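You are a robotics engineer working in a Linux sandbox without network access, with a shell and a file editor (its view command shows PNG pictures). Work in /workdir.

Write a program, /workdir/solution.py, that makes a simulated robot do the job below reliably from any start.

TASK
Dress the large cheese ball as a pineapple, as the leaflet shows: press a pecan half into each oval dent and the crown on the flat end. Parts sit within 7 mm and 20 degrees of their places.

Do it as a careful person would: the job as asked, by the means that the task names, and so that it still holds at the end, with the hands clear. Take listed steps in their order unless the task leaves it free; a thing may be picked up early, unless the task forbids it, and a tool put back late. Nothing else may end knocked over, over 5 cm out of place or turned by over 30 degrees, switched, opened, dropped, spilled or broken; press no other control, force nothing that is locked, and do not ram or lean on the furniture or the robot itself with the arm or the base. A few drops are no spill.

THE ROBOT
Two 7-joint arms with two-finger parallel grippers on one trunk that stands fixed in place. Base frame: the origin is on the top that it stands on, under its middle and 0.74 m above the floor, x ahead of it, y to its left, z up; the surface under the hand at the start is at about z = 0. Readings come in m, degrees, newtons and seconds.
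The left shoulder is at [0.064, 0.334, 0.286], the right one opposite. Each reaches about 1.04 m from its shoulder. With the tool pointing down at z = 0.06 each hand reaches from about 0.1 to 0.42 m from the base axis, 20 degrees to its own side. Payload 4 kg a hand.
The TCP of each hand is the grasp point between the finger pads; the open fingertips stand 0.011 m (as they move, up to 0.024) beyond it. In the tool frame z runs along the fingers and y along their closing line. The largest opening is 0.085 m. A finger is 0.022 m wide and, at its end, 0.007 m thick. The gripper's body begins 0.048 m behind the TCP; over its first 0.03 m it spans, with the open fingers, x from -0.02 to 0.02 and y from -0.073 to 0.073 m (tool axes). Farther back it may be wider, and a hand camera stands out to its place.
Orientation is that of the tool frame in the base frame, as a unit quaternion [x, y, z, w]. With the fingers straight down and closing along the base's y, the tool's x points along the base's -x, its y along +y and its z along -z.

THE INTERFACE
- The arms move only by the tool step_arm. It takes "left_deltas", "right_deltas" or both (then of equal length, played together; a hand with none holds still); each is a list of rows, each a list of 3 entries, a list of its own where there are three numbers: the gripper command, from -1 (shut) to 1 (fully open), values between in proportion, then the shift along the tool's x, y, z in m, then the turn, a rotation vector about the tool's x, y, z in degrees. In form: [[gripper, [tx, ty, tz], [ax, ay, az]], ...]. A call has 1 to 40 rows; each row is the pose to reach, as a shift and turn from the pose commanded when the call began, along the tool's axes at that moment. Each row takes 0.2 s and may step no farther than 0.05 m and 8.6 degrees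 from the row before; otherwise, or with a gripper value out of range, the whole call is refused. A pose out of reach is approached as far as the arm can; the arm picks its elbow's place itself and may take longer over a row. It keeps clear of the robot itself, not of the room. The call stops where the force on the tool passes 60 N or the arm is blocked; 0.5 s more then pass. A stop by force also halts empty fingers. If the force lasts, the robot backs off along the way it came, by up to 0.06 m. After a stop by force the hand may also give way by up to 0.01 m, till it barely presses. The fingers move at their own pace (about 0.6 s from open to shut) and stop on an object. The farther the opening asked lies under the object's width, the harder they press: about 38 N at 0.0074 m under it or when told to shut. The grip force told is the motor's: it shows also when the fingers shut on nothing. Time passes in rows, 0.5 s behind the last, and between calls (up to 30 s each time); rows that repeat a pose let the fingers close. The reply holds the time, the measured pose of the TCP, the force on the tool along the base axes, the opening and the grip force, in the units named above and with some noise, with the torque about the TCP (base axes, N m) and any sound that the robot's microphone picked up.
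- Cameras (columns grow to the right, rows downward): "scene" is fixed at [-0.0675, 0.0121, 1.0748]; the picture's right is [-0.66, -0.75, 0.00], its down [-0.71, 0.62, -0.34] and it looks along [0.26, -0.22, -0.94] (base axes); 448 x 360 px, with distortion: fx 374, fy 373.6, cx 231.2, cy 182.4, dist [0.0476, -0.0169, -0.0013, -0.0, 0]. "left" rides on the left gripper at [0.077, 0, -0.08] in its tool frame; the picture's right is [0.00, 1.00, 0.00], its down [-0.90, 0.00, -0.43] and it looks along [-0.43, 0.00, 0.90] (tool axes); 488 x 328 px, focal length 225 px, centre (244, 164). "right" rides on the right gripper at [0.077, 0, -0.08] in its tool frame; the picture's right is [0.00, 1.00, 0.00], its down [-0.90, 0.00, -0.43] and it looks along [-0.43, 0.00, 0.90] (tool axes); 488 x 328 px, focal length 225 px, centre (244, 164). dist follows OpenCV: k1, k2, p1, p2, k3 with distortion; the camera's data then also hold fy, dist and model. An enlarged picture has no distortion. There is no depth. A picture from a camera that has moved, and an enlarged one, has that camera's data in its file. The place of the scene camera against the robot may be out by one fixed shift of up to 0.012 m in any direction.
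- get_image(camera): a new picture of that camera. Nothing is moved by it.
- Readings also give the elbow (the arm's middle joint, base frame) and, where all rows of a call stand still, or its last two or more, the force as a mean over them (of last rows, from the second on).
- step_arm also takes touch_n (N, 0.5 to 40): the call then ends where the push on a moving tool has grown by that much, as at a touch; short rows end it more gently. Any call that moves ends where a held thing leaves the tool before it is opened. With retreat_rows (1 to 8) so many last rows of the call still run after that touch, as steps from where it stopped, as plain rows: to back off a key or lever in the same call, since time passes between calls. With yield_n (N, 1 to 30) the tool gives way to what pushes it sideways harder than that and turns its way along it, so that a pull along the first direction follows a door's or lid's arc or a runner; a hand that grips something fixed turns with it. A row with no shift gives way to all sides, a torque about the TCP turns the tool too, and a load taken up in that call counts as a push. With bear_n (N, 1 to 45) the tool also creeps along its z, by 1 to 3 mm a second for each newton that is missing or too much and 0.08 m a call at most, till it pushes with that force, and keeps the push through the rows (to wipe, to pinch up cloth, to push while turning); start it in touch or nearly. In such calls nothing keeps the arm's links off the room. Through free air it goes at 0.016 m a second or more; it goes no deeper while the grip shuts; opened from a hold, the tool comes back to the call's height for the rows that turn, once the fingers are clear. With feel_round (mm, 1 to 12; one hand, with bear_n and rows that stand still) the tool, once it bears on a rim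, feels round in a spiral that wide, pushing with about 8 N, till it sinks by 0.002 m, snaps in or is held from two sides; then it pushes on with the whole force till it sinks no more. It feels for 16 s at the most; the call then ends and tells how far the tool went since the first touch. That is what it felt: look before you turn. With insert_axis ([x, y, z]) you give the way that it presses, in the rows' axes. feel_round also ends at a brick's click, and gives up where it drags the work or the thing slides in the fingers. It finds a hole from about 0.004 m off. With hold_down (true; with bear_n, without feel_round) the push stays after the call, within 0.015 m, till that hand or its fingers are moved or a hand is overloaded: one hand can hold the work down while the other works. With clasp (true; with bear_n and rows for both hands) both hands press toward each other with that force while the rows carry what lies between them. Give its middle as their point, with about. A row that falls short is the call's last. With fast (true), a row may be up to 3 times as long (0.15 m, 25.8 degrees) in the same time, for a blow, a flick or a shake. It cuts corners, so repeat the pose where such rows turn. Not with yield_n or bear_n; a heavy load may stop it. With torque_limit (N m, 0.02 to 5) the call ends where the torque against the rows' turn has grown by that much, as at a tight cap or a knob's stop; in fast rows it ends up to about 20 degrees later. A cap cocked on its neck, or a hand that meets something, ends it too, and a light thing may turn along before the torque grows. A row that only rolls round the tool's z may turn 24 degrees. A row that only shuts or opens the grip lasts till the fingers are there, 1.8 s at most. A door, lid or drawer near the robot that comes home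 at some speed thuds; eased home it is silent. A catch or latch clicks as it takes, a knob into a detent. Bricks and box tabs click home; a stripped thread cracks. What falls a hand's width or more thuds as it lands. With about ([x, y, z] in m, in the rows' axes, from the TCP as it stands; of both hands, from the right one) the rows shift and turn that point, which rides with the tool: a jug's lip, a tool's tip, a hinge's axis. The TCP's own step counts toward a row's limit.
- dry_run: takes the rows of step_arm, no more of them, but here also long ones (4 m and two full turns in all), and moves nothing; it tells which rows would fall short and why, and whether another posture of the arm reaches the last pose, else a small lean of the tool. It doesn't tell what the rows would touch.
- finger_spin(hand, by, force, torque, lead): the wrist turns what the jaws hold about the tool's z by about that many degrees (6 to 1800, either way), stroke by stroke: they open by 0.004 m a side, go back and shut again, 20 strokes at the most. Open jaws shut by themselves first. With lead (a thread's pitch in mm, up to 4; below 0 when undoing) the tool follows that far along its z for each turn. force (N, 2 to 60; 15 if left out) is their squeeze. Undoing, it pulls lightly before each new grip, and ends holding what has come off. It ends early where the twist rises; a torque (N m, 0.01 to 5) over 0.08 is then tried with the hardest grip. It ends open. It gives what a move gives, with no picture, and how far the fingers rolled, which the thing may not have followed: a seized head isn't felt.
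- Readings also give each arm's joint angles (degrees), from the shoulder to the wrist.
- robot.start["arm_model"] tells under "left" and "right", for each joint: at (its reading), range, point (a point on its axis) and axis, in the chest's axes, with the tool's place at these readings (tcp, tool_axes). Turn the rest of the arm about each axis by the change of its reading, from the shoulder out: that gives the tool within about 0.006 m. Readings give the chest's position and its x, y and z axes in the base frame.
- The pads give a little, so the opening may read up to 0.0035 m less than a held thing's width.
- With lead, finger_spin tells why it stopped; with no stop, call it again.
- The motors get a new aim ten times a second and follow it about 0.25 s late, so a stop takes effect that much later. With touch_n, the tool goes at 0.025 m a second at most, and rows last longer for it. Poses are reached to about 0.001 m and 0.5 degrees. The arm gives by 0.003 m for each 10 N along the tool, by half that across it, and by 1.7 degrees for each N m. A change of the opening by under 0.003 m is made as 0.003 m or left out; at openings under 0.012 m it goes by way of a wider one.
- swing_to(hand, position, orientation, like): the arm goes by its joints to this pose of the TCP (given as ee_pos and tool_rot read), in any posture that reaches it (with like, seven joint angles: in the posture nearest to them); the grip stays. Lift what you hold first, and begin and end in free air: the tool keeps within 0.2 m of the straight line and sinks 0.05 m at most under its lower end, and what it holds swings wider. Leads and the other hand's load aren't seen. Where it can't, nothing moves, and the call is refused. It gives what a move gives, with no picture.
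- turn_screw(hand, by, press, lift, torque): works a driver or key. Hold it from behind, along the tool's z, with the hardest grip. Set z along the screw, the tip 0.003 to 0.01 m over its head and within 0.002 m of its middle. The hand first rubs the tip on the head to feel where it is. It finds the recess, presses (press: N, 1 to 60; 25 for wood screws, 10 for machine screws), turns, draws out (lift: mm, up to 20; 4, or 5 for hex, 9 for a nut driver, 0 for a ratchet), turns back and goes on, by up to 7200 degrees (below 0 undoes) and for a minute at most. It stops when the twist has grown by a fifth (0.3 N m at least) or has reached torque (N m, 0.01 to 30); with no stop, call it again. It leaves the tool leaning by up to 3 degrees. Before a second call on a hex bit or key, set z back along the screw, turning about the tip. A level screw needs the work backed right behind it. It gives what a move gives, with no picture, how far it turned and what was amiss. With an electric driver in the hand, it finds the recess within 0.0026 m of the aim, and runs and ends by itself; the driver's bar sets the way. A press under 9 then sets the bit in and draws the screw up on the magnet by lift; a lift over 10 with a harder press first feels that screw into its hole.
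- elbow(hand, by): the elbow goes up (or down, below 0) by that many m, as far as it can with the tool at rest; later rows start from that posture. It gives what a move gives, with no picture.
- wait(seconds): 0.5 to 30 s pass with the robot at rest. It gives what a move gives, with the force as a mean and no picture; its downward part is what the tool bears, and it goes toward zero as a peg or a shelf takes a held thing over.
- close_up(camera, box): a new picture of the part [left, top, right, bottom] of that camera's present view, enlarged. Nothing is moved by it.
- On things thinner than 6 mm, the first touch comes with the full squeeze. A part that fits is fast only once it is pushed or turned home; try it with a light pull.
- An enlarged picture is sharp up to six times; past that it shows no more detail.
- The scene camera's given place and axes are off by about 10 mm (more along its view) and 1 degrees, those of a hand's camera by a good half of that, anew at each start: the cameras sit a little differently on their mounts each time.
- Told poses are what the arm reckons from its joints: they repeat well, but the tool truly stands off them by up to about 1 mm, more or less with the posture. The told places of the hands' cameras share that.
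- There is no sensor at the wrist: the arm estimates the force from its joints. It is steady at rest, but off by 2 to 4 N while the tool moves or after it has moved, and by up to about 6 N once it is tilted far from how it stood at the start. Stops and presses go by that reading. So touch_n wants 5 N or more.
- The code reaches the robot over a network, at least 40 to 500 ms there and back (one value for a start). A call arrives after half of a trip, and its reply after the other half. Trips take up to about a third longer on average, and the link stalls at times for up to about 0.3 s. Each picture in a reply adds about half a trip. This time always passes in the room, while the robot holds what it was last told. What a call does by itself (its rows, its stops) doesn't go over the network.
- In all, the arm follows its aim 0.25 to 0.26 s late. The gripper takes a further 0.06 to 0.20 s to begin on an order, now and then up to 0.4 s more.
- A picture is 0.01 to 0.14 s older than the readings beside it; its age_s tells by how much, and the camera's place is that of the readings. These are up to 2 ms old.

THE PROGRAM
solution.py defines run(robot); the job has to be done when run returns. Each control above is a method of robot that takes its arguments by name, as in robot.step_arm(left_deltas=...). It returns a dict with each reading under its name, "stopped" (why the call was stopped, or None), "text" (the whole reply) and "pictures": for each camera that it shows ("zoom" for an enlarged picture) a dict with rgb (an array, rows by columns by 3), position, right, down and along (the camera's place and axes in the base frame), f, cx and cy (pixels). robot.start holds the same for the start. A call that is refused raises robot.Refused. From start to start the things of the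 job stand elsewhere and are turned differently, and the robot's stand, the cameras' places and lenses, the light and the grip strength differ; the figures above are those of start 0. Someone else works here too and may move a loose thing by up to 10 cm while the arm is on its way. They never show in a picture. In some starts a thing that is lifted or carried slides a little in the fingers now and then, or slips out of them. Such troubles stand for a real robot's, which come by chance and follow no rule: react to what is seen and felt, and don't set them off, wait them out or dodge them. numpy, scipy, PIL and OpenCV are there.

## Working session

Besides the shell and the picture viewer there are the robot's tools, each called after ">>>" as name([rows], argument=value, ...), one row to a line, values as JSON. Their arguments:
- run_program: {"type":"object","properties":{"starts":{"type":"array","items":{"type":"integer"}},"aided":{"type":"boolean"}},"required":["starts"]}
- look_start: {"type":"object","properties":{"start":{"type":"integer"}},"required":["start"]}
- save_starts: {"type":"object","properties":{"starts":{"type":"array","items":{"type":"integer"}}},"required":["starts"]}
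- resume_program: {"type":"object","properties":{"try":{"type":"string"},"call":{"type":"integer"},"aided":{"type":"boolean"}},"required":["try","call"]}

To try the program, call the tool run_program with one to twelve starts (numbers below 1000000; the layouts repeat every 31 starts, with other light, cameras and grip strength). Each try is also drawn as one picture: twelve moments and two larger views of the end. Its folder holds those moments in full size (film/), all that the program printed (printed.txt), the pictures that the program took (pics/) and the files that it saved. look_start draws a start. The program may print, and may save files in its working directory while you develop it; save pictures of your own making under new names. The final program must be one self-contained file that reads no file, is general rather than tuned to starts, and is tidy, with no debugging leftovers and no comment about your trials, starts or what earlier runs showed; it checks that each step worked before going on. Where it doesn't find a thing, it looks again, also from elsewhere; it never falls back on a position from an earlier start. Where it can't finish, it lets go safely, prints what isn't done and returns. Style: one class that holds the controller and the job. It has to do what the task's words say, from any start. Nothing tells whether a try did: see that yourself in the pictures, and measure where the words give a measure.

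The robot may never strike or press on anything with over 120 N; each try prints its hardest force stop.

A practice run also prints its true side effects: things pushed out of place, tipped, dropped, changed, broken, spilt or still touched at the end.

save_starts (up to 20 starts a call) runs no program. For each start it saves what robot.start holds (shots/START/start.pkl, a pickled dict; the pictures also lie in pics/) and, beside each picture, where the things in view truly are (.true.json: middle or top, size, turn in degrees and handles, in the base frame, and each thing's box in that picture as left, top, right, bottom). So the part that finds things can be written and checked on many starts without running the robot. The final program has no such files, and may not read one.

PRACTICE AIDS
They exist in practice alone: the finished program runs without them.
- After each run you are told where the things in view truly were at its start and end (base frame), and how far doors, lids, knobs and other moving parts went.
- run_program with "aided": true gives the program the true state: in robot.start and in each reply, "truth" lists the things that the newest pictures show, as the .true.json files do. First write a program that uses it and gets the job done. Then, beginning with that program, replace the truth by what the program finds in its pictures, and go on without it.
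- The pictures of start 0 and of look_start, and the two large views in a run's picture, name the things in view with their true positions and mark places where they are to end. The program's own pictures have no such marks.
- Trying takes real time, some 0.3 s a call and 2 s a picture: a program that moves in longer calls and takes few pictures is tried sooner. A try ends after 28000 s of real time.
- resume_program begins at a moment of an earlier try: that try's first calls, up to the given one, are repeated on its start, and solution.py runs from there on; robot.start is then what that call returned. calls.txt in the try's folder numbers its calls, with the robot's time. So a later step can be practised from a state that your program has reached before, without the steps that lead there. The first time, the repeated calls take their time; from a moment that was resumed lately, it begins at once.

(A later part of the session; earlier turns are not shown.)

```bash
cd /workdir; cat src/25_scene.py src/28_table.py
```

```text
    # ------------------------------------------------------------------ the leaflet and the platter

    @staticmethod
    def oval(radii, count, power=2.0):
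        """Points round an oval in the xy plane."""
        turn = np.linspace(0, 2 * np.pi, count, endpoint=False)
        circle = np.c_[np.cos(turn), np.sin(turn)]
        return np.c_[np.sign(circle) * np.abs(circle) ** (2 / power) * radii, np.zeros(count)]

    def leaflet_pattern(self):
        """Points in the leaflet's frame, each with what it should show."""
        sheet = np.array([[0, 1, 0], [np.sin(LEAFLET_LEAN), 0, np.cos(LEAFLET_LEAN)], [0, 0, 0]])
        pattern = []
        for across, up, *radii, slant in LEAFLET_DRAWINGS:
            for share, shift, count, kind in ((0.3, 0.17, 4, CHEESE), (0.88, 0, 10, BLUE), (1.18, 0, 10, WHITE)):
                ring = self.oval(share * np.array(radii), count) + [shift * radii[0], 0, 0]
                pattern += [(point, kind) for point in (ring @ self.turn("z", slant).T + [across, up, 0]) @ sheet]
        for across in np.linspace(-1, 1, 9) * (LEAFLET_WIDTH / 2 - 0.005):
            pattern += [(np.array([across, up, 0]) @ sheet, WHITE) for up in (0.005, 0.115)]
            pattern += [(np.array([-0.008, across, 0]), WOOD)]
        pattern += [(np.array([0, side * (LEAFLET_WIDTH / 2 + 0.008), 0]), WOOD) for side in (1, -1)]
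        return pattern

    def platter_outline(self, margin, count):
        return self.oval(PLATTER_RADII + margin, count, 2.4) + [0.002, 0, 0.013]

    def platter_pattern(self):
        """Points in the platter's frame, each with what it should show."""
        pattern = [(point, WOOD if margin > 0 else BLUE) for margin in (-0.008, -0.003, 0.003, 0.009)
                   for point in self.platter_outline(margin, 26)]
        pattern += [(np.array([x, y, 0.008]), BLUE) for x in (0.09, 0.12) for y in (-0.04, 0, 0.04)]
        for index, dent in enumerate(DENTS):
            height, kind = (0.005, NUT) if index in self.filled else (0, CHEESE)
            points = [[-0.009, 0, height], [0.009, 0, height]] @ self.turn("yx", dent[3:]).T
            pattern += [(point + np.array(dent[:3]) / 1000, kind) for point in points]
        return pattern

    def search(self, score, around, spread, count):
        """The row of numbers within spread of around that scores best, by a narrowing random search."""
        rows = around + spread * self.random.uniform(-1, 1, (count, len(spread)))
        jitter = np.multiply(spread, 2 / count ** (1 / len(spread)))
        for keep in np.geomspace(count / 120 + 20, 15, 9).astype(int):
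            scores = np.concatenate([score(part) for part in np.array_split(rows, len(rows) // 3000 + 1)])
            best, jitter = rows[np.argsort(-scores)[:keep]], 0.68 * jitter
            rows = np.r_[best, np.repeat(best, 12, 0) + jitter * self.random.normal(size=(12 * keep, len(spread)))]
        return best[0]

    @staticmethod
    def set_out(points, places):
        """The points, once for each place: a row of x, y, z and degrees about the vertical."""
        turns = Rotation.from_rotvec(np.radians(places[:, 3:]) * UP).as_matrix()
        return points @ turns.transpose(0, 2, 1) + places[:, None, :3]

    def match(self, views, pattern, around, spread, count):
        """The pose on the table, within spread of (x, y, degrees), at which the pattern fits the views best.

        Also gives the share of the pattern's points in view that fit. White tells little: so are wall and robot.
        """
        points, wanted = np.array([p for p, _ in pattern]), np.array([kind for _, kind in pattern])
        worth = np.where(np.eye(8), [0, 0, 0.7, 0.3, 1.5, 1.5, 1.5, 1], [0, 0, -0.7, -0.15, -0.5, -0.5, -0.3, -0.3])

        def seen(places):
            world = self.set_out(points, np.insert(places, 2, 0, 1))
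            return np.array([self.sample(view, view["kinds"], world) for view in views])

        best = self.search(lambda places: worth[wanted, seen(places)].sum((0, 2)), around, spread, count)
        kinds = seen(best[None])
        share = (kinds == wanted).sum() / max((kinds > ELSE).sum(), len(points) / 2)
        return (best * [1, 1, 0], self.turn("z", best[2])), share

    def place_of(self, pose):
        return np.array([pose[0][0], pose[0][1], self.heading(pose[1][:, 0])])

    def find_leaflet(self, views):
        """The leaflet and the wall behind it are all that can be in the arms' way high up."""
        for _ in range(4):
            self.leaflet, share = self.match(views, self.leaflet_pattern(), [0.45, 0, 0], [0.45, 0.65, 110], 100000)
            if share > 0.6:
                return
            views = [self.photo(camera) for camera in self.mount_error]
        print("The leaflet is not seen clearly.")

    def find_platter(self, views):
        self.platter = self.match(views, self.platter_pattern(), [0.35, 0, 0], [0.35, 0.55, 180], 80000)[0]

    def platter_stands(self, view):
        """Whether a whole view shows the platter's outline where it is thought to be."""
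        inner, outer = (self.sample(view, view["kinds"], self.platter_outline(margin, 90) @ self.platter[1].T
                                    + self.platter[0]) for margin in (-0.006, 0.006))
        return ((inner == WOOD) | (outer == BLUE)).sum() < 5 and ((inner == BLUE) & (outer == WOOD)).sum() > 8

    def match_platter(self, view, reach):
        """Move the platter to where this view shows it, up to reach away; tells whether it was seen."""
        if self.calibrated and self.platter_stands(view):
            return True
        pose, share = self.match([view], self.platter_pattern(), self.place_of(self.platter),
                                 [reach, reach, min(180, 700 * reach)], int(2e5 * reach))
        if share > 0.55:
            self.platter = pose
        return share > 0.55

    def trace_rims(self, view):
        """Find the thin dark rims of the empty dents, and the outlines of seated pecans, in an enlarged view.

        Gives points on the rims in the platter's frame, their pixels and the rims' normals in the picture.
        """
        eye, rims = self.eye(view)[0], []
        for index, dent in enumerate(DENTS):
            middle, axes = self.on_ball(dent)
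            if self.unit(eye - middle) @ axes[:, 2] > 0.5:
                rim = self.oval(PECAN[0], 24) + 0.0045 * UP if index in self.filled else self.oval(DENT_RADII, 24)
                rims.append(rim @ self.turn("yx", dent[3:]).T + np.array(dent[:3]) / 1000)
        if not rims:
            return np.empty((0, 3)), np.empty((0, 2)), np.empty((0, 2))
        rims = np.array(rims)
        per_mm = self.scale(view, self.on_ball(BALL_TOP)[0])
        shade = view["light"] + view["blue"]
        dark = cv2.GaussianBlur(shade, (0, 0), 1.5 * per_mm) - cv2.GaussianBlur(shade, (0, 0), 0.3 * per_mm)
        size = 2 * int(1.5 * per_mm) + 1
        dark[cv2.erode((view["kinds"] == CHEESE).astype(np.uint8), np.ones((size, size))) == 0] = 0
        if self.filled:
            nuts = cv2.GaussianBlur(self.nut_mask(view, per_mm).astype(np.float32), (0, 0), 0.6 * per_mm)
            dark += 0.24 * nuts * (1 - nuts)
        wide = cv2.GaussianBlur(np.clip(dark, 0, 0.06), (0, 0), 0.8 * per_mm)
        few = rims[:, ::2].reshape(-1, 3)
        place = self.search(lambda places: self.sample(view, wide, self.set_out(few, places)).sum(1),
                            np.insert(self.place_of(self.platter), 2, 0),
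                            [0.009, 0.009, 0.001 if self.calibrated else 0.012, 5], 4000)
        pixels = self.project(view, self.set_out(rims.reshape(-1, 3), place[None])[0]).reshape(len(rims), -1, 2)
        normals = self.unit(np.roll(pixels, -1, 1) - np.roll(pixels, 1, 1))[..., ::-1] * [1, -1]
        steps = np.linspace(-1.6, 1.6, 41) * per_mm
        across = pixels[..., None, :] + normals[..., None, :] * steps[:, None]
        depth = map_coordinates(dark, [across[..., 1], across[..., 0]], order=1)
        found = (depth.max(-1) > 0.015) & (np.abs(depth.argmax(-1) - 20) < 19)
        found &= (found.mean(1) > 0.45)[:, None]
        return rims[found], (pixels + normals * steps[depth.argmax(-1)][..., None])[found], normals[found]

    def fit_rims(self, traced, hands=()):
        """Fit the platter's pose, and the mounts of these hands' cameras, to pairs of a view and its traced rims.

        Gives the median misfit in pixels.
        """
        first = np.r_[self.place_of(self.platter), np.ravel([self.mount_error[hand] for hand in hands])]
        leeway = np.r_[0.01, 0.01, 1.0, np.tile([0.01] * 3 + [0.012] * 3, len(hands))]

        def misfit(x):
            errors = dict(zip(hands, x[3:].reshape(-1, 6)))
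            place = np.insert(x[:3], 2, 0)[None]
            return np.concatenate([((self.project(view, self.set_out(points, place)[0], errors.get(view["camera"]))
                                     - pixels) * normals).sum(1) for view, (points, pixels, normals) in traced])

        x = least_squares(lambda x: np.r_[misfit(x), (x - first) / leeway], first, loss="soft_l1", x_scale=leeway).x
        self.platter = np.r_[x[:2], 0], self.turn("z", x[2])
        self.mount_error.update(zip(hands, x[3:].reshape(-1, 6)))
        return np.median(np.abs(misfit(x)))

    def study_ball(self, hand, count):
        """Enlarged views of the ball from well different sides, each with its traced rims; and the whole views."""
        traced, whole, earlier, turned = [], [], [], 0 if self.calibrated else 70
        for _ in range(count + 3):
            if len(traced) == count or not self.look_at(self.on_ball(BALL_TOP)[0], 0.2, [hand], earlier, 35, turned):
                break
            earlier.append(self.aim[hand][1])
            whole.append(self.photo(hand))
            if self.match_platter(whole[-1], 0.02 if traced else 0.12):
                self.take_note(whole[-1])
                view = self.photo(hand, self.on_ball(BALL_TOP)[0], 0.075)
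                rims = self.trace_rims(view)
                if len(rims[0]) >= 12:
                    traced.append((view, rims))
        return traced, whole

    def calibrate(self):
        """The dents show at once where the platter stands and how each hand's camera sits on its mount."""
        traced, whole = (right + left for right, left in zip(self.study_ball("right", 4), self.study_ball("left", 4)))
        hands = [hand for hand in HANDS if sum(view["camera"] == hand for view, _ in traced) >= 2]
        if not hands:
            self.find_platter([self.photo(camera) for camera in self.mount_error])
            raise Setback("the ball's dents are not seen")
        traced = [pair for pair in traced if pair[0]["camera"] in hands]
        self.fit_rims(traced, hands)
        self.hands, self.calibrated = hands, True
        self.fit_rims([(view, self.trace_rims(view)) for view, _ in traced], hands)
        leaflet, share = self.match(whole, self.leaflet_pattern(), self.place_of(self.leaflet), [0.03, 0.03, 4], 4000)
        if share > 0.7:
            self.leaflet = leaflet

    def locate_platter(self):
        """Measure the platter's pose anew, but keep the old one where the two agree."""
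        before, traced = self.platter, []
        for hand in sorted(self.hands, key=lambda hand: hand != self.active):
            if len(traced) < 2 and (hand == self.active or not self.held):
                traced += self.study_ball(hand, 3)[0]
        if len(traced) < 2 or self.fit_rims(traced) > 2.5:
            return
        ends = np.array([[-0.11, 0, 0], [0.06, 0, 0]])
        shift = ends @ (self.platter[1] - before[1]).T + self.platter[0] - before[0]
        if np.linalg.norm(shift, axis=1).max() < 0.0025:
            self.platter = before

    # ------------------------------------------------------------------ keeping track of the table

    def on_table(self, points, margin=0.0):
        plan = ((points - self.leaflet[0]) @ self.leaflet[1])[..., :2]
        return ((plan > TABLE[0] + margin) & (plan < TABLE[1] - margin)).all(-1)

    def spot(self, view, kind, height, least, most):
        """Where the patches of this kind and size (in square mm) lie, about this high over the table or the ball."""
        eye, axes = self.eye(view)
        _, _, stats, middles = cv2.connectedComponentsWithStats((view["kinds"] == kind).astype(np.uint8))
        found = []
        for pixels, middle in zip(stats[1:, cv2.CC_STAT_AREA], middles[1:]):
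            if pixels < 12:
                continue
            line = np.linspace(eye, self.on_level(view, middle, height), 200)
            point = line[np.argmax(np.r_[self.to_ball(line[:-1], 0.004) < 0, True])]
            depth = (point - eye) @ axes[:, 2]
            area = 1e6 * pixels * depth ** 3 / np.linalg.norm(point - eye) / view["focal"].prod()
            if (least < area < most and self.on_table(point, -0.08)
                    and self.to_leaflet(line).min() > 0 and self.to_leaflet(point) > height / 3):
                found.append(point)
        return found

    def crown_shows(self, view):
        """The share of green where the middle of the crown's tuft should show."""
        core = self.crown[0] + self.oval(0.012, 12) @ view["axes"].T
        return (self.sample(view, view["kinds"], core) == GREEN).mean()

    def note_crown(self, view):
        for point in self.spot(view, GREEN, 0.045, 900, 6000):
            if self.crown is None or self.to_crown(point) > 0:
                self.crown = np.r_[point[:2], 0.06], np.eye(3)

    def take_note(self, view):
        """Bring the map, the loose pecans and the crown up to date from a whole view by an empty hand."""
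        if self.held:
            return
        if self.crown and not self.crown_shows(view) and self.in_sight(view, self.crown[0][None])[0]:
            self.crown = None
        self.note_crown(view)
        eye = self.eye(view)[0]
        seen = self.on_table(GRID, -0.08) & (self.sample(view, view["kinds"], GRID) > ELSE)
        seen[seen] = self.in_sight(view, GRID[seen])
        self.ground[seen] = self.sample(view, view["kinds"], GRID[seen])
        self.bare = CELL * distance_transform_edt(self.ground == WOOD)
        seated = [self.pecan_place(index)[0] for index in self.filled]
        found = [point for point in self.spot(view, NUT, 0.008, 130, 1500)
                 if np.linalg.norm(point - eye) < 0.6 and (point[2] > 0.034 or self.to_ball(point) > 0.007)
                 and all(np.linalg.norm(np.cross(self.unit(point - eye), pecan - eye)) > 0.012 for pecan in seated)]
        self.pecans = found + [old for old in self.pecans if not self.in_sight(view, old[None])[0]
                               and all(np.linalg.norm(old - new) > 0.025 for new in found)]

    def forget_pecan(self, place):
        self.pecans = [pecan for pecan in self.pecans if np.linalg.norm(pecan - place) > 0.014]

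    def map_ground(self, point, radius, kind):
        self.ground[np.linalg.norm((GRID - point)[..., :2], axis=-1) < radius] = kind
        self.bare = CELL * distance_transform_edt(self.ground == WOOD)

    def look_further(self, distance=0.36):
        """Look at the most likely part of the table that is not yet seen; tells whether there was one."""
        unseen = (self.ground == UNSEEN) & self.on_table(GRID, -0.02) & (self.to_ball(GRID + 0.012 * UP) > 0.01)
        unseen &= np.min([self.to_fixtures(GRID), *(self.to_column(hand, GRID) for hand in HANDS)], 0) > 0.01
        unseen &= np.linalg.norm(GRID - self.platter[0], axis=-1) < 0.75
        if not unseen.any() or not self.has_time():
            return False
        middle = self.platter[0] if self.dropped is None else self.dropped
        likely = unseen * np.exp(-np.linalg.norm(GRID - middle, axis=-1) / 0.2)
        point = GRID[np.unravel_index((gaussian_filter(likely, 6) * unseen).argmax(), unseen.shape)]
        hand = self.look_at(point, distance, self.hands)
        if hand:
            self.take_note(self.photo(hand))
        self.ground[(self.ground == UNSEEN) & (np.linalg.norm(GRID - point, axis=-1) < 0.07)] = ELSE
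        return True

    def tries_at(self, point):
        return sum(np.linalg.norm(point - place) < 0.018 for place in self.tried)

    def bare_spots(self, room):
        """Places well inside the table with this much bare wood all round, the nearest to the platter first."""
        spots = GRID[::4, ::4][self.bare[::4, ::4] >= room]
        open_room = np.min([self.to_fixtures(spots), *(self.to_column(hand, spots) for hand in HANDS)], 0)
        spots = spots[self.on_table(spots, 0.14) & (open_room > room + 0.03)]
        return sorted(spots, key=lambda spot: np.linalg.norm(spot - self.platter[0]) + 0.2 * self.tries_at(spot))
```

```bash
cd /workdir; cat src/30_pecans.py src/40_handling.py
```

```text
    # ------------------------------------------------------------------ measuring pecans and the crown

    def scale(self, view, point):
        """Pixels for each mm at this point."""
        return view["focal"][0] / max((point - self.eye(view)[0]) @ view["axes"][:, 2], 0.05) / 1000

    @staticmethod
    def smoothed(mask, gaps, spikes):
        """The mask with gaps and spikes of up to these radii (in pixels) taken off."""
        for operation, radius in ((cv2.MORPH_CLOSE, gaps), (cv2.MORPH_OPEN, spikes)):
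            disc = cv2.getStructuringElement(cv2.MORPH_ELLIPSE, (2 * int(radius) + 1,) * 2)
            mask = cv2.morphologyEx(mask.astype(np.uint8), operation, disc)
        return mask

    @staticmethod
    def outlines(mask):
        return [outline[:, 0] for outline in cv2.findContours(mask, cv2.RETR_EXTERNAL, cv2.CHAIN_APPROX_NONE)[0]]

    def nut_mask(self, view, per_mm):
        """The nut-coloured patches, those of touching pecans cut apart at their waist."""
        mask = self.smoothed(view["kinds"] == NUT, 0.8 * per_mm, 0.8 * per_mm)
        for outline in self.outlines(mask):
            hull = cv2.convexHull(outline)
            if cv2.contourArea(hull) > 600 * per_mm ** 2:
                depth = np.array([cv2.pointPolygonTest(hull, point, True) for point in outline.astype(float)])
                first = depth.argmax()
                steps = np.abs(np.arange(len(outline)) - first)
                far = np.minimum(steps, len(outline) - steps) > 40 * per_mm
                if far.any() and depth[first] > 2 * per_mm:
                    second = np.where(far, np.linalg.norm(outline - outline[first], axis=1), np.inf).argmin()
                    cv2.line(mask, outline[first].tolist(), outline[second].tolist(), 0, 2)
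        return mask

    def sight(self, view, solid, near, within):
        """What an enlarged view tells of the pecan or the crown nearest to a point, or None.

        Gives the eye, the ray to its middle, the planes through the eye that touch its outline, how grooved it is,
        and how far to which side of its middle a yellowish stem shows.
        """
        per_mm, size = self.scale(view, near), np.array(view["kinds"].shape[::-1])
        if solid is PECAN:
            mask, least, most = self.nut_mask(view, per_mm), 130, 750
        else:
            mask, least, most = self.smoothed(view["kinds"] == GREEN, per_mm, 5 * per_mm), 900, 4500
        outlines = [outline for outline in self.outlines(mask) if least < cv2.contourArea(outline) / per_mm ** 2 < most
                    and outline.min() > 0 and (outline < size - 1).all()]
        offsets = [np.linalg.norm(outline.mean(0) - self.project(view, near)) / per_mm / 1000 for outline in outlines]
        if not outlines or min(offsets) > within:
            return None
        hull = cv2.convexHull(outlines[np.argmin(offsets)])[:, 0]
        outward = self.oval(1, 36)[:, :2]
        along = outward[:, ::-1] * [-1, 1]
        touch = outward * ((hull @ outward.T).max(0) + 0.3)[:, None] + along * (along @ hull.mean(0))[:, None]
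        planes = self.unit(np.cross(self.rays(view, touch + 20 * along), self.rays(view, touch - 20 * along)))
        inner = cv2.fillConvexPoly(np.zeros(size[::-1], np.uint8), hull, 1)
        inner = cv2.erode(inner, np.ones((int(5 * per_mm),) * 2))
        light = view["light"]
        ridges = cv2.GaussianBlur(light, (0, 0), 0.5 * per_mm) - cv2.GaussianBlur(light, (0, 0), 1.2 * per_mm)
        middle = np.argwhere(inner)[:, ::-1].mean(0)
        yellow = np.argwhere((inner > 0) & (view["red"] > -0.32) & (view["blue"] < -0.2) & (light > 3.4))[:, ::-1]
        stem = view["axes"][:, :2] @ (yellow - middle).sum(0) / max(len(yellow), 150 * per_mm ** 2) / per_mm / 1000
        return {"eye": self.eye(view)[0], "ray": self.rays(view, middle), "planes": planes,
                "grooves": ridges[inner > 0].std(), "stem": stem}

    def fit_solid(self, solid, sightings, first, floor=None, flat=False):
        """The pose near the first at which the solid touches the planes of all sightings, and the misfit in mm.

        With a floor (a pose) the solid rests on its xy plane, and with flat it does so without leaning.
        """
        planes = np.array([sighting["planes"] for sighting in sightings])
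        eyes = np.array([[sighting["eye"]] for sighting in sightings])

        def moved(x):
            return first[0] + x[:3] / 1000, first[1] @ Rotation.from_rotvec(x[3:] / 10).as_matrix()

        def misfit(x):
            position, axes = moved(x)
            gaps = ((position - eyes) * planes).sum(-1) + self.reach(solid, planes @ axes)
            gaps = (gaps - 0.8 * gaps.mean(1, keepdims=True)).ravel()  # an outline may be a little wide or narrow
            if floor is not None:
                normal = floor[1][:, 2]
                sunk = (position - floor[0]) @ normal - self.reach(solid, -normal @ axes)
                gaps = np.r_[gaps, [sunk] * 20, np.repeat(0.03 * flat * (normal @ axes)[:2], 20)]
            return np.r_[1000 * gaps, 0.02 * x]

        result = least_squares(misfit, np.zeros(6), loss="soft_l1", f_scale=0.5 if solid is PECAN else 2, max_nfev=30)
        return moved(result.x), np.sqrt(np.mean(result.fun[:planes[..., 0].size] ** 2))

    def crossing(self, sightings):
        """The point nearest to all rays."""
        across = [np.eye(3) - np.outer(sighting["ray"], sighting["ray"]) for sighting in sightings]
        return np.linalg.solve(sum(across), sum(part @ sighting["eye"] for part, sighting in zip(across, sightings)))

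    def lies_on_ball(self, point):
        return point[2] > 0.03 and self.to_ball(point) < 0.012

    def floors_under(self, point):
        """The poses of what a thing at this point may rest on: a dent, or else table, board or platter."""
        if self.lies_on_ball(point):
            return [dent for dent in map(self.on_ball, DENTS) if np.linalg.norm(dent[0] - point) < 0.013]
        around = self.ground[np.linalg.norm((GRID - point)[..., :2], axis=-1) < 0.035]
        on_wood = (around == WOOD).sum() > 3 * np.isin(around, (WHITE, BLUE)).sum() + 5
        return [(level * UP, np.eye(3)) for level in ((0,) if on_wood else (0, BOARD_HEIGHT))]

    def fit_thing(self, solid, sightings):
        """The pose of a pecan or the crown from two or more sightings, whether it rests flat, and the misfit."""
        if solid is PECAN:
            firsts = [(self.crossing(sightings), leaning @ self.turn("z", yaw) @ side) for side in (np.eye(3), FLIP)
                      for yaw in (0, 60, 120) for leaning in self.leanings(0) + self.leanings(45, 4)]
        else:
            firsts = [(self.crossing(sightings) + 0.015 * leaning[:, 2], leaning)
                      for leaning in self.leanings(0) + self.leanings(78)]

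        def fit(first, floor=None, flat=False):
            pose, misfit = self.fit_solid(solid, sightings, first, floor, flat)
            facing = np.array([-sighting["ray"] @ pose[1][:, 2] for sighting in sightings])
            grooved = np.array([sighting["grooves"] > 0.045 for sighting in sightings])
            if solid is PECAN:
                wrong_side = np.where(grooved, facing < 0, facing > 0.5).sum()
            else:
                wrong_side = sum(sighting["stem"] @ pose[1][:, 2] > 0.005 for sighting in sightings)
            flat = flat and abs(pose[1][:, 2] @ floor[1][:, 2]) > 0.98
            odd = 0 if flat else 0.35 if floor else 0.55
            sunk = max(0, self.reach(solid, -UP @ pose[1]) - pose[0][2]) * (solid is PECAN)
            return {"solid": solid, "pose": pose, "flat": flat, "misfit": misfit, "sightings": sightings,
                    "doubt": misfit / self.good_fit(solid) + 0.6 * wrong_side + odd + 200 * sunk}

        fits = [min(map(fit, firsts), key=lambda thing: thing["doubt"])]
        place, axes = fits[0]["pose"]
        for floor in self.floors_under(place):
            level = floor[1] @ self.turn("z", self.heading(axes[:, 0] @ floor[1]))
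            fits.append(fit((place, level), floor, True))
            if solid is PECAN:
                fits += [fit((place, level @ FLIP), floor, True), fit((place, axes), floor)]
        return min(fits, key=lambda thing: thing["doubt"])

    @staticmethod
    def good_fit(solid):
        """The misfit in mm that is usual for a true pose."""
        return 0.5 if solid is PECAN else 2.5

    def inspect(self, solid, near):
        """Look at the pecan or the crown near this point from several sides; gives its fit with the views."""
        distance, radius, lean = (0.19, 0.036, 40) if solid is PECAN else (0.24, 0.075, 56)
        sightings, views, earlier, thing = [], [], [], None
        for _ in range(5):
            hand = self.look_at(near, distance, self.hands, earlier, lean=lean)
            if not hand:
                break
            earlier.append(self.aim[hand][1])
            if not sightings:
                views.append(self.photo(hand))
                self.take_note(views[-1])
                places = self.pecans if solid is PECAN else (self.crown or ())[:1]
                nearest = min(places, key=lambda place: np.linalg.norm(place - near), default=UP)
                if np.linalg.norm(nearest - near) > 0.04:
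                    raise Setback("it is not where it was seen")
                near = nearest
            views.append(self.photo(hand, near, radius))
            sighting = self.sight(views[-1], solid, near, (0.4 if sightings else 0.6) * radius)
            if not sighting:
                continue
            sightings.append(sighting)
            near = sighting["eye"] + sighting["ray"] * (near[2] - sighting["eye"][2]) / sighting["ray"][2]
            if len(sightings) > 1:
                thing = self.fit_thing(solid, sightings)
                near = thing["pose"][0]
                if thing["doubt"] < 0.9 and thing["flat"] or len(sightings) == 3:
                    break
        if thing is None or thing["misfit"] > 2.4 * self.good_fit(solid):
            raise Setback("its shape is not seen clearly")
        return dict(thing, views=views)

    # ------------------------------------------------------------------ taking and putting down

    def pecan_grip(self, yaw, pitch=0, slide=0.0, gap=0.006, side=np.eye(3), lift=0.0):
        """A grip on a pecan: the fingers turned by yaw from across it, leaning by pitch, slid sideways and lifted.

        Gives the tool's pose in the pecan's frame, and over the spot on which the pecan is put down again.
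        """
        width = 2 * self.reach(PECAN, self.turn("z", yaw)[:, 1])
        axes, lower = self.turn("y", pitch) @ DOWN, np.copysign(1, pitch)
        corner = [lower * np.interp(abs(pitch), (0, 15, 30, 45, 65), (11, 4.5, 1.5, 0, -2)) / 1000 + slide, 0,
                  (0.0016 if pitch else TIP_LIFT) + lift - 0.0045]
        tcp = corner + lower * 0.011 * axes[:, 0] - self.tip_reach(width) * axes[:, 2]
        pose = self.placed((np.zeros(3), self.turn("z", yaw)), (tcp, axes))
        cost = (np.interp(abs((yaw + 90) % 180 - 90), (0, 20, 40, 90), (0, 1, 3, 1.5)) + abs(pitch) / 15
                + 200 * abs(slide) + 300 * (0.006 - gap) + 400 * abs(lift))
        return {"pose": self.placed((np.zeros(3), side), pose), "rest": (pose[0] + 0.0055 * UP, pose[1]),
                "width": width, "gap": gap, "depth": 0, "cost": cost}

    def plain_grips(self, gaps=(0.006,)):
        """The grips in which a pecan can be pressed into a dent."""
        return [self.pecan_grip(yaw, gap=gap) for yaw in (0, 180) for gap in gaps]

    def shifting_grips(self, side):
        """The grips by which a pecan can be brought to a better place."""
        leans = [(0, slide) for slide in (0, 0.0045, -0.0045, 0.009, -0.009)]
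        leans += [(pitch, 0) for pitch in (15, -15, 30, -30, 45, -45)]
        return [self.pecan_grip(yaw + half_turn, pitch, slide, gap, side, lift)
                for yaw in (0, 20, -20, 40, -40, 90) for half_turn in (0, 180) for pitch, slide in leans
                for gap in (0.006, 0.003) for lift in ((0, 0.0025) if side is FLIP else (0,))]

    def flipping_grips(self):
        """Taken from low on one side and let go from low on the other, a pecan tips over onto its base."""
        rest = np.array([-0.02, 0, 0.027]), self.turn("y", -50) @ DOWN
        return [dict(self.pecan_grip(yaw, 65, side=FLIP), rest=rest) for yaw in (0, 180)]

    def edge_grips(self, pose):
        """A pecan that stands on its edge is taken by its ends and let go leaning, so that it falls onto its base."""
        way, grips = np.sign(pose[1][2, 1]), []
        for yaw, slide, gap, lift in product((90, 270), (0, 0.007, -0.007), (0.006, 0.003), (-0.004, 0)):
            grip = self.pecan_grip(yaw, 0, slide, gap, self.turn("x", -90 * way), lift)
            leaning = (0.014 + abs(slide)) * UP, self.turn("x", 35 * way)
            grips.append(dict(grip, rest=self.placed(leaning, grip["pose"])))
        return grips

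    @staticmethod
    def palm_depth(slant):
        """How far the TCP goes past the middle of the tuft till the palm meets its top; zero for a plain grip."""
        top = np.hypot(TUFT_RADIUS * np.sin(np.radians(slant)), TUFT_TOP * np.cos(np.radians(slant)))
        return PALM - top if slant in PALM_SLANTS else 0

    def crown_grips(self, pose):
        """Grips on the crown's tuft, the fingers slanted to its axis and closing about level.

        Where the slant allows it, the crown is put down standing.
        """
        grips = []
        for slant, cost in {**PALM_SLANTS, **PLAIN_SLANTS}.items():
            resting = (0.059 * UP, np.eye(3)) if slant <= 60 else ((TUFT_RADIUS + 0.003) * UP, pose[1])
            for side in range(0, 360, 30 if pose[1][2, 2] > 0.9 else 10):
                for roll in (0, 180):
                    grip = np.zeros(3), self.turn("zyz", [roll, slant, side]) @ DOWN
                    closing, pointing = (pose[1] @ grip[1])[2, 1:]
                    if abs(closing) < 0.1 and pointing < -0.45:
                        depth = self.palm_depth(slant)
                        grips.append({"pose": grip, "rest": self.placed(resting, self.backed(grip, -depth)),
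                                      "width": 2 * TUFT_RADIUS, "gap": 0.012, "depth": depth, "cost": cost,
                                      "slant": slant, "roll": roll})
        return grips

    def finger_room(self, tool, width, gap):
        """Points all through the room that the ends of the fingers need to close on a thing of this width."""
        half = width / 2 + gap
        local = np.stack(np.meshgrid(np.linspace(-0.011, 0.011, 5), np.outer([1, -1], [half, half + 0.007]),
                                     self.tip_reach(width) - np.array([0, 0.005, 0.012, 0.025])), -1)
        return (tool[0] + local.reshape(-1, 1, 3) @ tool[1].T + self.oval(min(0.4 * gap, 0.003), 6)).reshape(-1, 3)

    def over_platter(self, points):
        """Whether all points are clear of the table and of the platter with its raised rim."""
        return (points[:, 2] > np.interp(self.to_platter_rim(points), *PLATTER_PROFILE) + 0.0008).all()

    def fingers_fit(self, tool, grip, thing):
        """Whether the views show that all the room which the fingers need round the thing is empty."""
        place, points = thing["pose"][0], self.finger_room(tool, grip["width"], grip["gap"])
        margin = -0.004 if self.lies_on_ball(place) else 0.003
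        if not self.over_platter(points) or self.to_ball(points).min() < margin:
            return False
        if thing["solid"] is CROWN:
            return True
        empty = points[:, 2] > place[2] + 0.018
        for view in thing["views"]:
            kinds = self.sample(view, view["kinds"], points)
            empty |= (kinds == WOOD) | (points[:, 2] > BOARD_HEIGHT + 0.0008) & ~np.isin(kinds, (UNSEEN, NUT))
        return empty.all() and self.to_crown(points).min() > -0.002

    def way_to(self, tool, solid=PECAN):
        """From hovering over a grip down into it."""
        hover = self.backed(tool, 0.035)[0] + (0.03 if solid is PECAN else 0.05) * UP, tool[1]
        return [hover, self.backed(tool, 0.02), tool]

    def taking_plan(self, thing, grips, hands, onward=lambda hand, grip: 0):
        """The best plan to take the thing by one of the grips; onward gives the cost of what follows, or None."""
        plans = []
        for grip in sorted(grips, key=lambda grip: grip["cost"]):
            if plans and grip["cost"] > plans[0]["grip"]["cost"] + 1.1:
                break
            tool = self.placed(thing["pose"], grip["pose"])
            if "views" in thing and not self.fingers_fit(tool, grip, thing):
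                continue
            for hand in hands:
                later = onward(hand, grip)
                if later is None:
                    continue
                plan = self.plan(hand, self.way_to(tool, thing["solid"]), grip["width"] + 2 * grip["gap"])
                if plan:
                    cost = plan["cost"] + 2 * grip["cost"] + later + 1.5 * (hand != self.active)
                    plans.append(dict(plan, grip=grip, cost=cost))
        return self.cheapest(plans)

    def confirm(self, hand, thing):
        """Make sure from hovering that the thing still lies there; gives its pose, measured more closely."""
        place, axes = thing["pose"]
        if thing["solid"] is PECAN:
            sighting = self.sight(self.photo(hand, place, 0.028), PECAN, place, 0.014)
            if sighting and np.linalg.norm(np.cross(sighting["ray"], place - sighting["eye"])) < 0.003:
                closer, turned = self.fit_thing(PECAN, thing["sightings"] + [sighting])["pose"]
                turned = turned @ self.turn("z", 180 * (turned[:, 0] @ axes[:, 0] < 0))
                return (closer, turned) if self.twist(turned, axes) < 12 else (place, axes)
        view = self.photo(hand)
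        if thing["solid"] is CROWN and self.crown_shows(view) > 0.7:
            return place, axes
        self.take_note(view)
        raise Setback("it is not under the hand")

    def take(self, plan, thing, for_ball=False):
        """Hover, make sure that the thing still lies there, close the fingers on it and lift it."""
        hand, grip, solid = plan["hand"], plan["grip"], thing["solid"]
        self.set_opening(hand, grip["width"] + 2 * grip["gap"])
        self.go(plan)
        pose = self.confirm(hand, thing)
        hover, above, tool = self.way_to(self.placed(pose, grip["pose"]), solid)
        self.glide(hand, above)
        if not self.feel_to(hand, tool):
            raise Setback("the fingers met something")
        if grip["depth"]:
            self.press(hand, self.backed(tool, -grip["depth"]), pose[1][:, 2], PALM_STEPS, 6)
        self.set_opening(hand, grip["width"] - 0.009)
        if not self.is_holding(hand) and solid is PECAN:
            self.set_opening(hand, 0.009)
        if not self.is_holding(hand):
            raise Setback("the fingers closed on nothing")
        self.held = {"hand": hand, "grip": grip, "solid": solid, "tries": 3 * for_ball}
        if solid is PECAN:
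            self.forget_pecan(pose[0])
        else:
            self.crown = None
        self.glide(hand, above, hover, within=0.006)

    def holds(self, solid):
        """Whether the hand holds such a thing, ready for the ball; any other is put down."""
        if self.held and (self.held["solid"] is not solid or not self.held["tries"]):
            self.put_down()
        if self.held:
            self.held["tries"] -= 1
        return bool(self.held)

    def putting_plan(self, room, usable):
        """A plan to put the held thing down where there is this much room and the spot is usable, or None."""
        hand, grip = self.held["hand"], self.held["grip"]
        for place in self.bare_spots(room)[:60]:
            plans = []
            for spot in [(place, self.turn("z", yaw)) for yaw in range(0, 360, 45)]:
                poses = self.way_to(self.placed(spot, grip["rest"]), self.held["solid"])
                plan = self.plan(hand, poses, grip["width"] + 0.012)
                if plan:
                    plans.append(dict(plan, spot=spot))
            for plan in sorted(plans, key=lambda plan: plan["cost"]):
                if usable(plan["spot"]):
                    return plan
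        return None

    def put_down(self, usable=lambda spot: True):
        """Lay the held thing on a bare spot, one that is usable if there is any."""
        hand, grip, solid = self.held["hand"], self.held["grip"], self.held["solid"]
        plan = (self.putting_plan(0.065, usable) or self.putting_plan(0.04, usable)
                or self.putting_plan(0.03, lambda spot: True))
        if not plan:
            raise Setback("there is no bare spot within reach")
        (hover, above, tool), place = plan["poses"], plan["spot"][0]
        self.tried.append(place)
        self.go(plan)
        self.glide(hand, above)
        self.feel_to(hand, tool)
        self.tried.pop()
        self.held = None
        self.map_ground(place, 0.015, ELSE)
        if solid is PECAN:
            self.pecans.append(place + 0.006 * UP)
        else:
            self.crown = place + 0.06 * UP, np.eye(3)
        self.set_opening(hand, grip["width"] + (0.006 if solid is PECAN else 0.02))
        self.withdraw(hand, above, hover)
```

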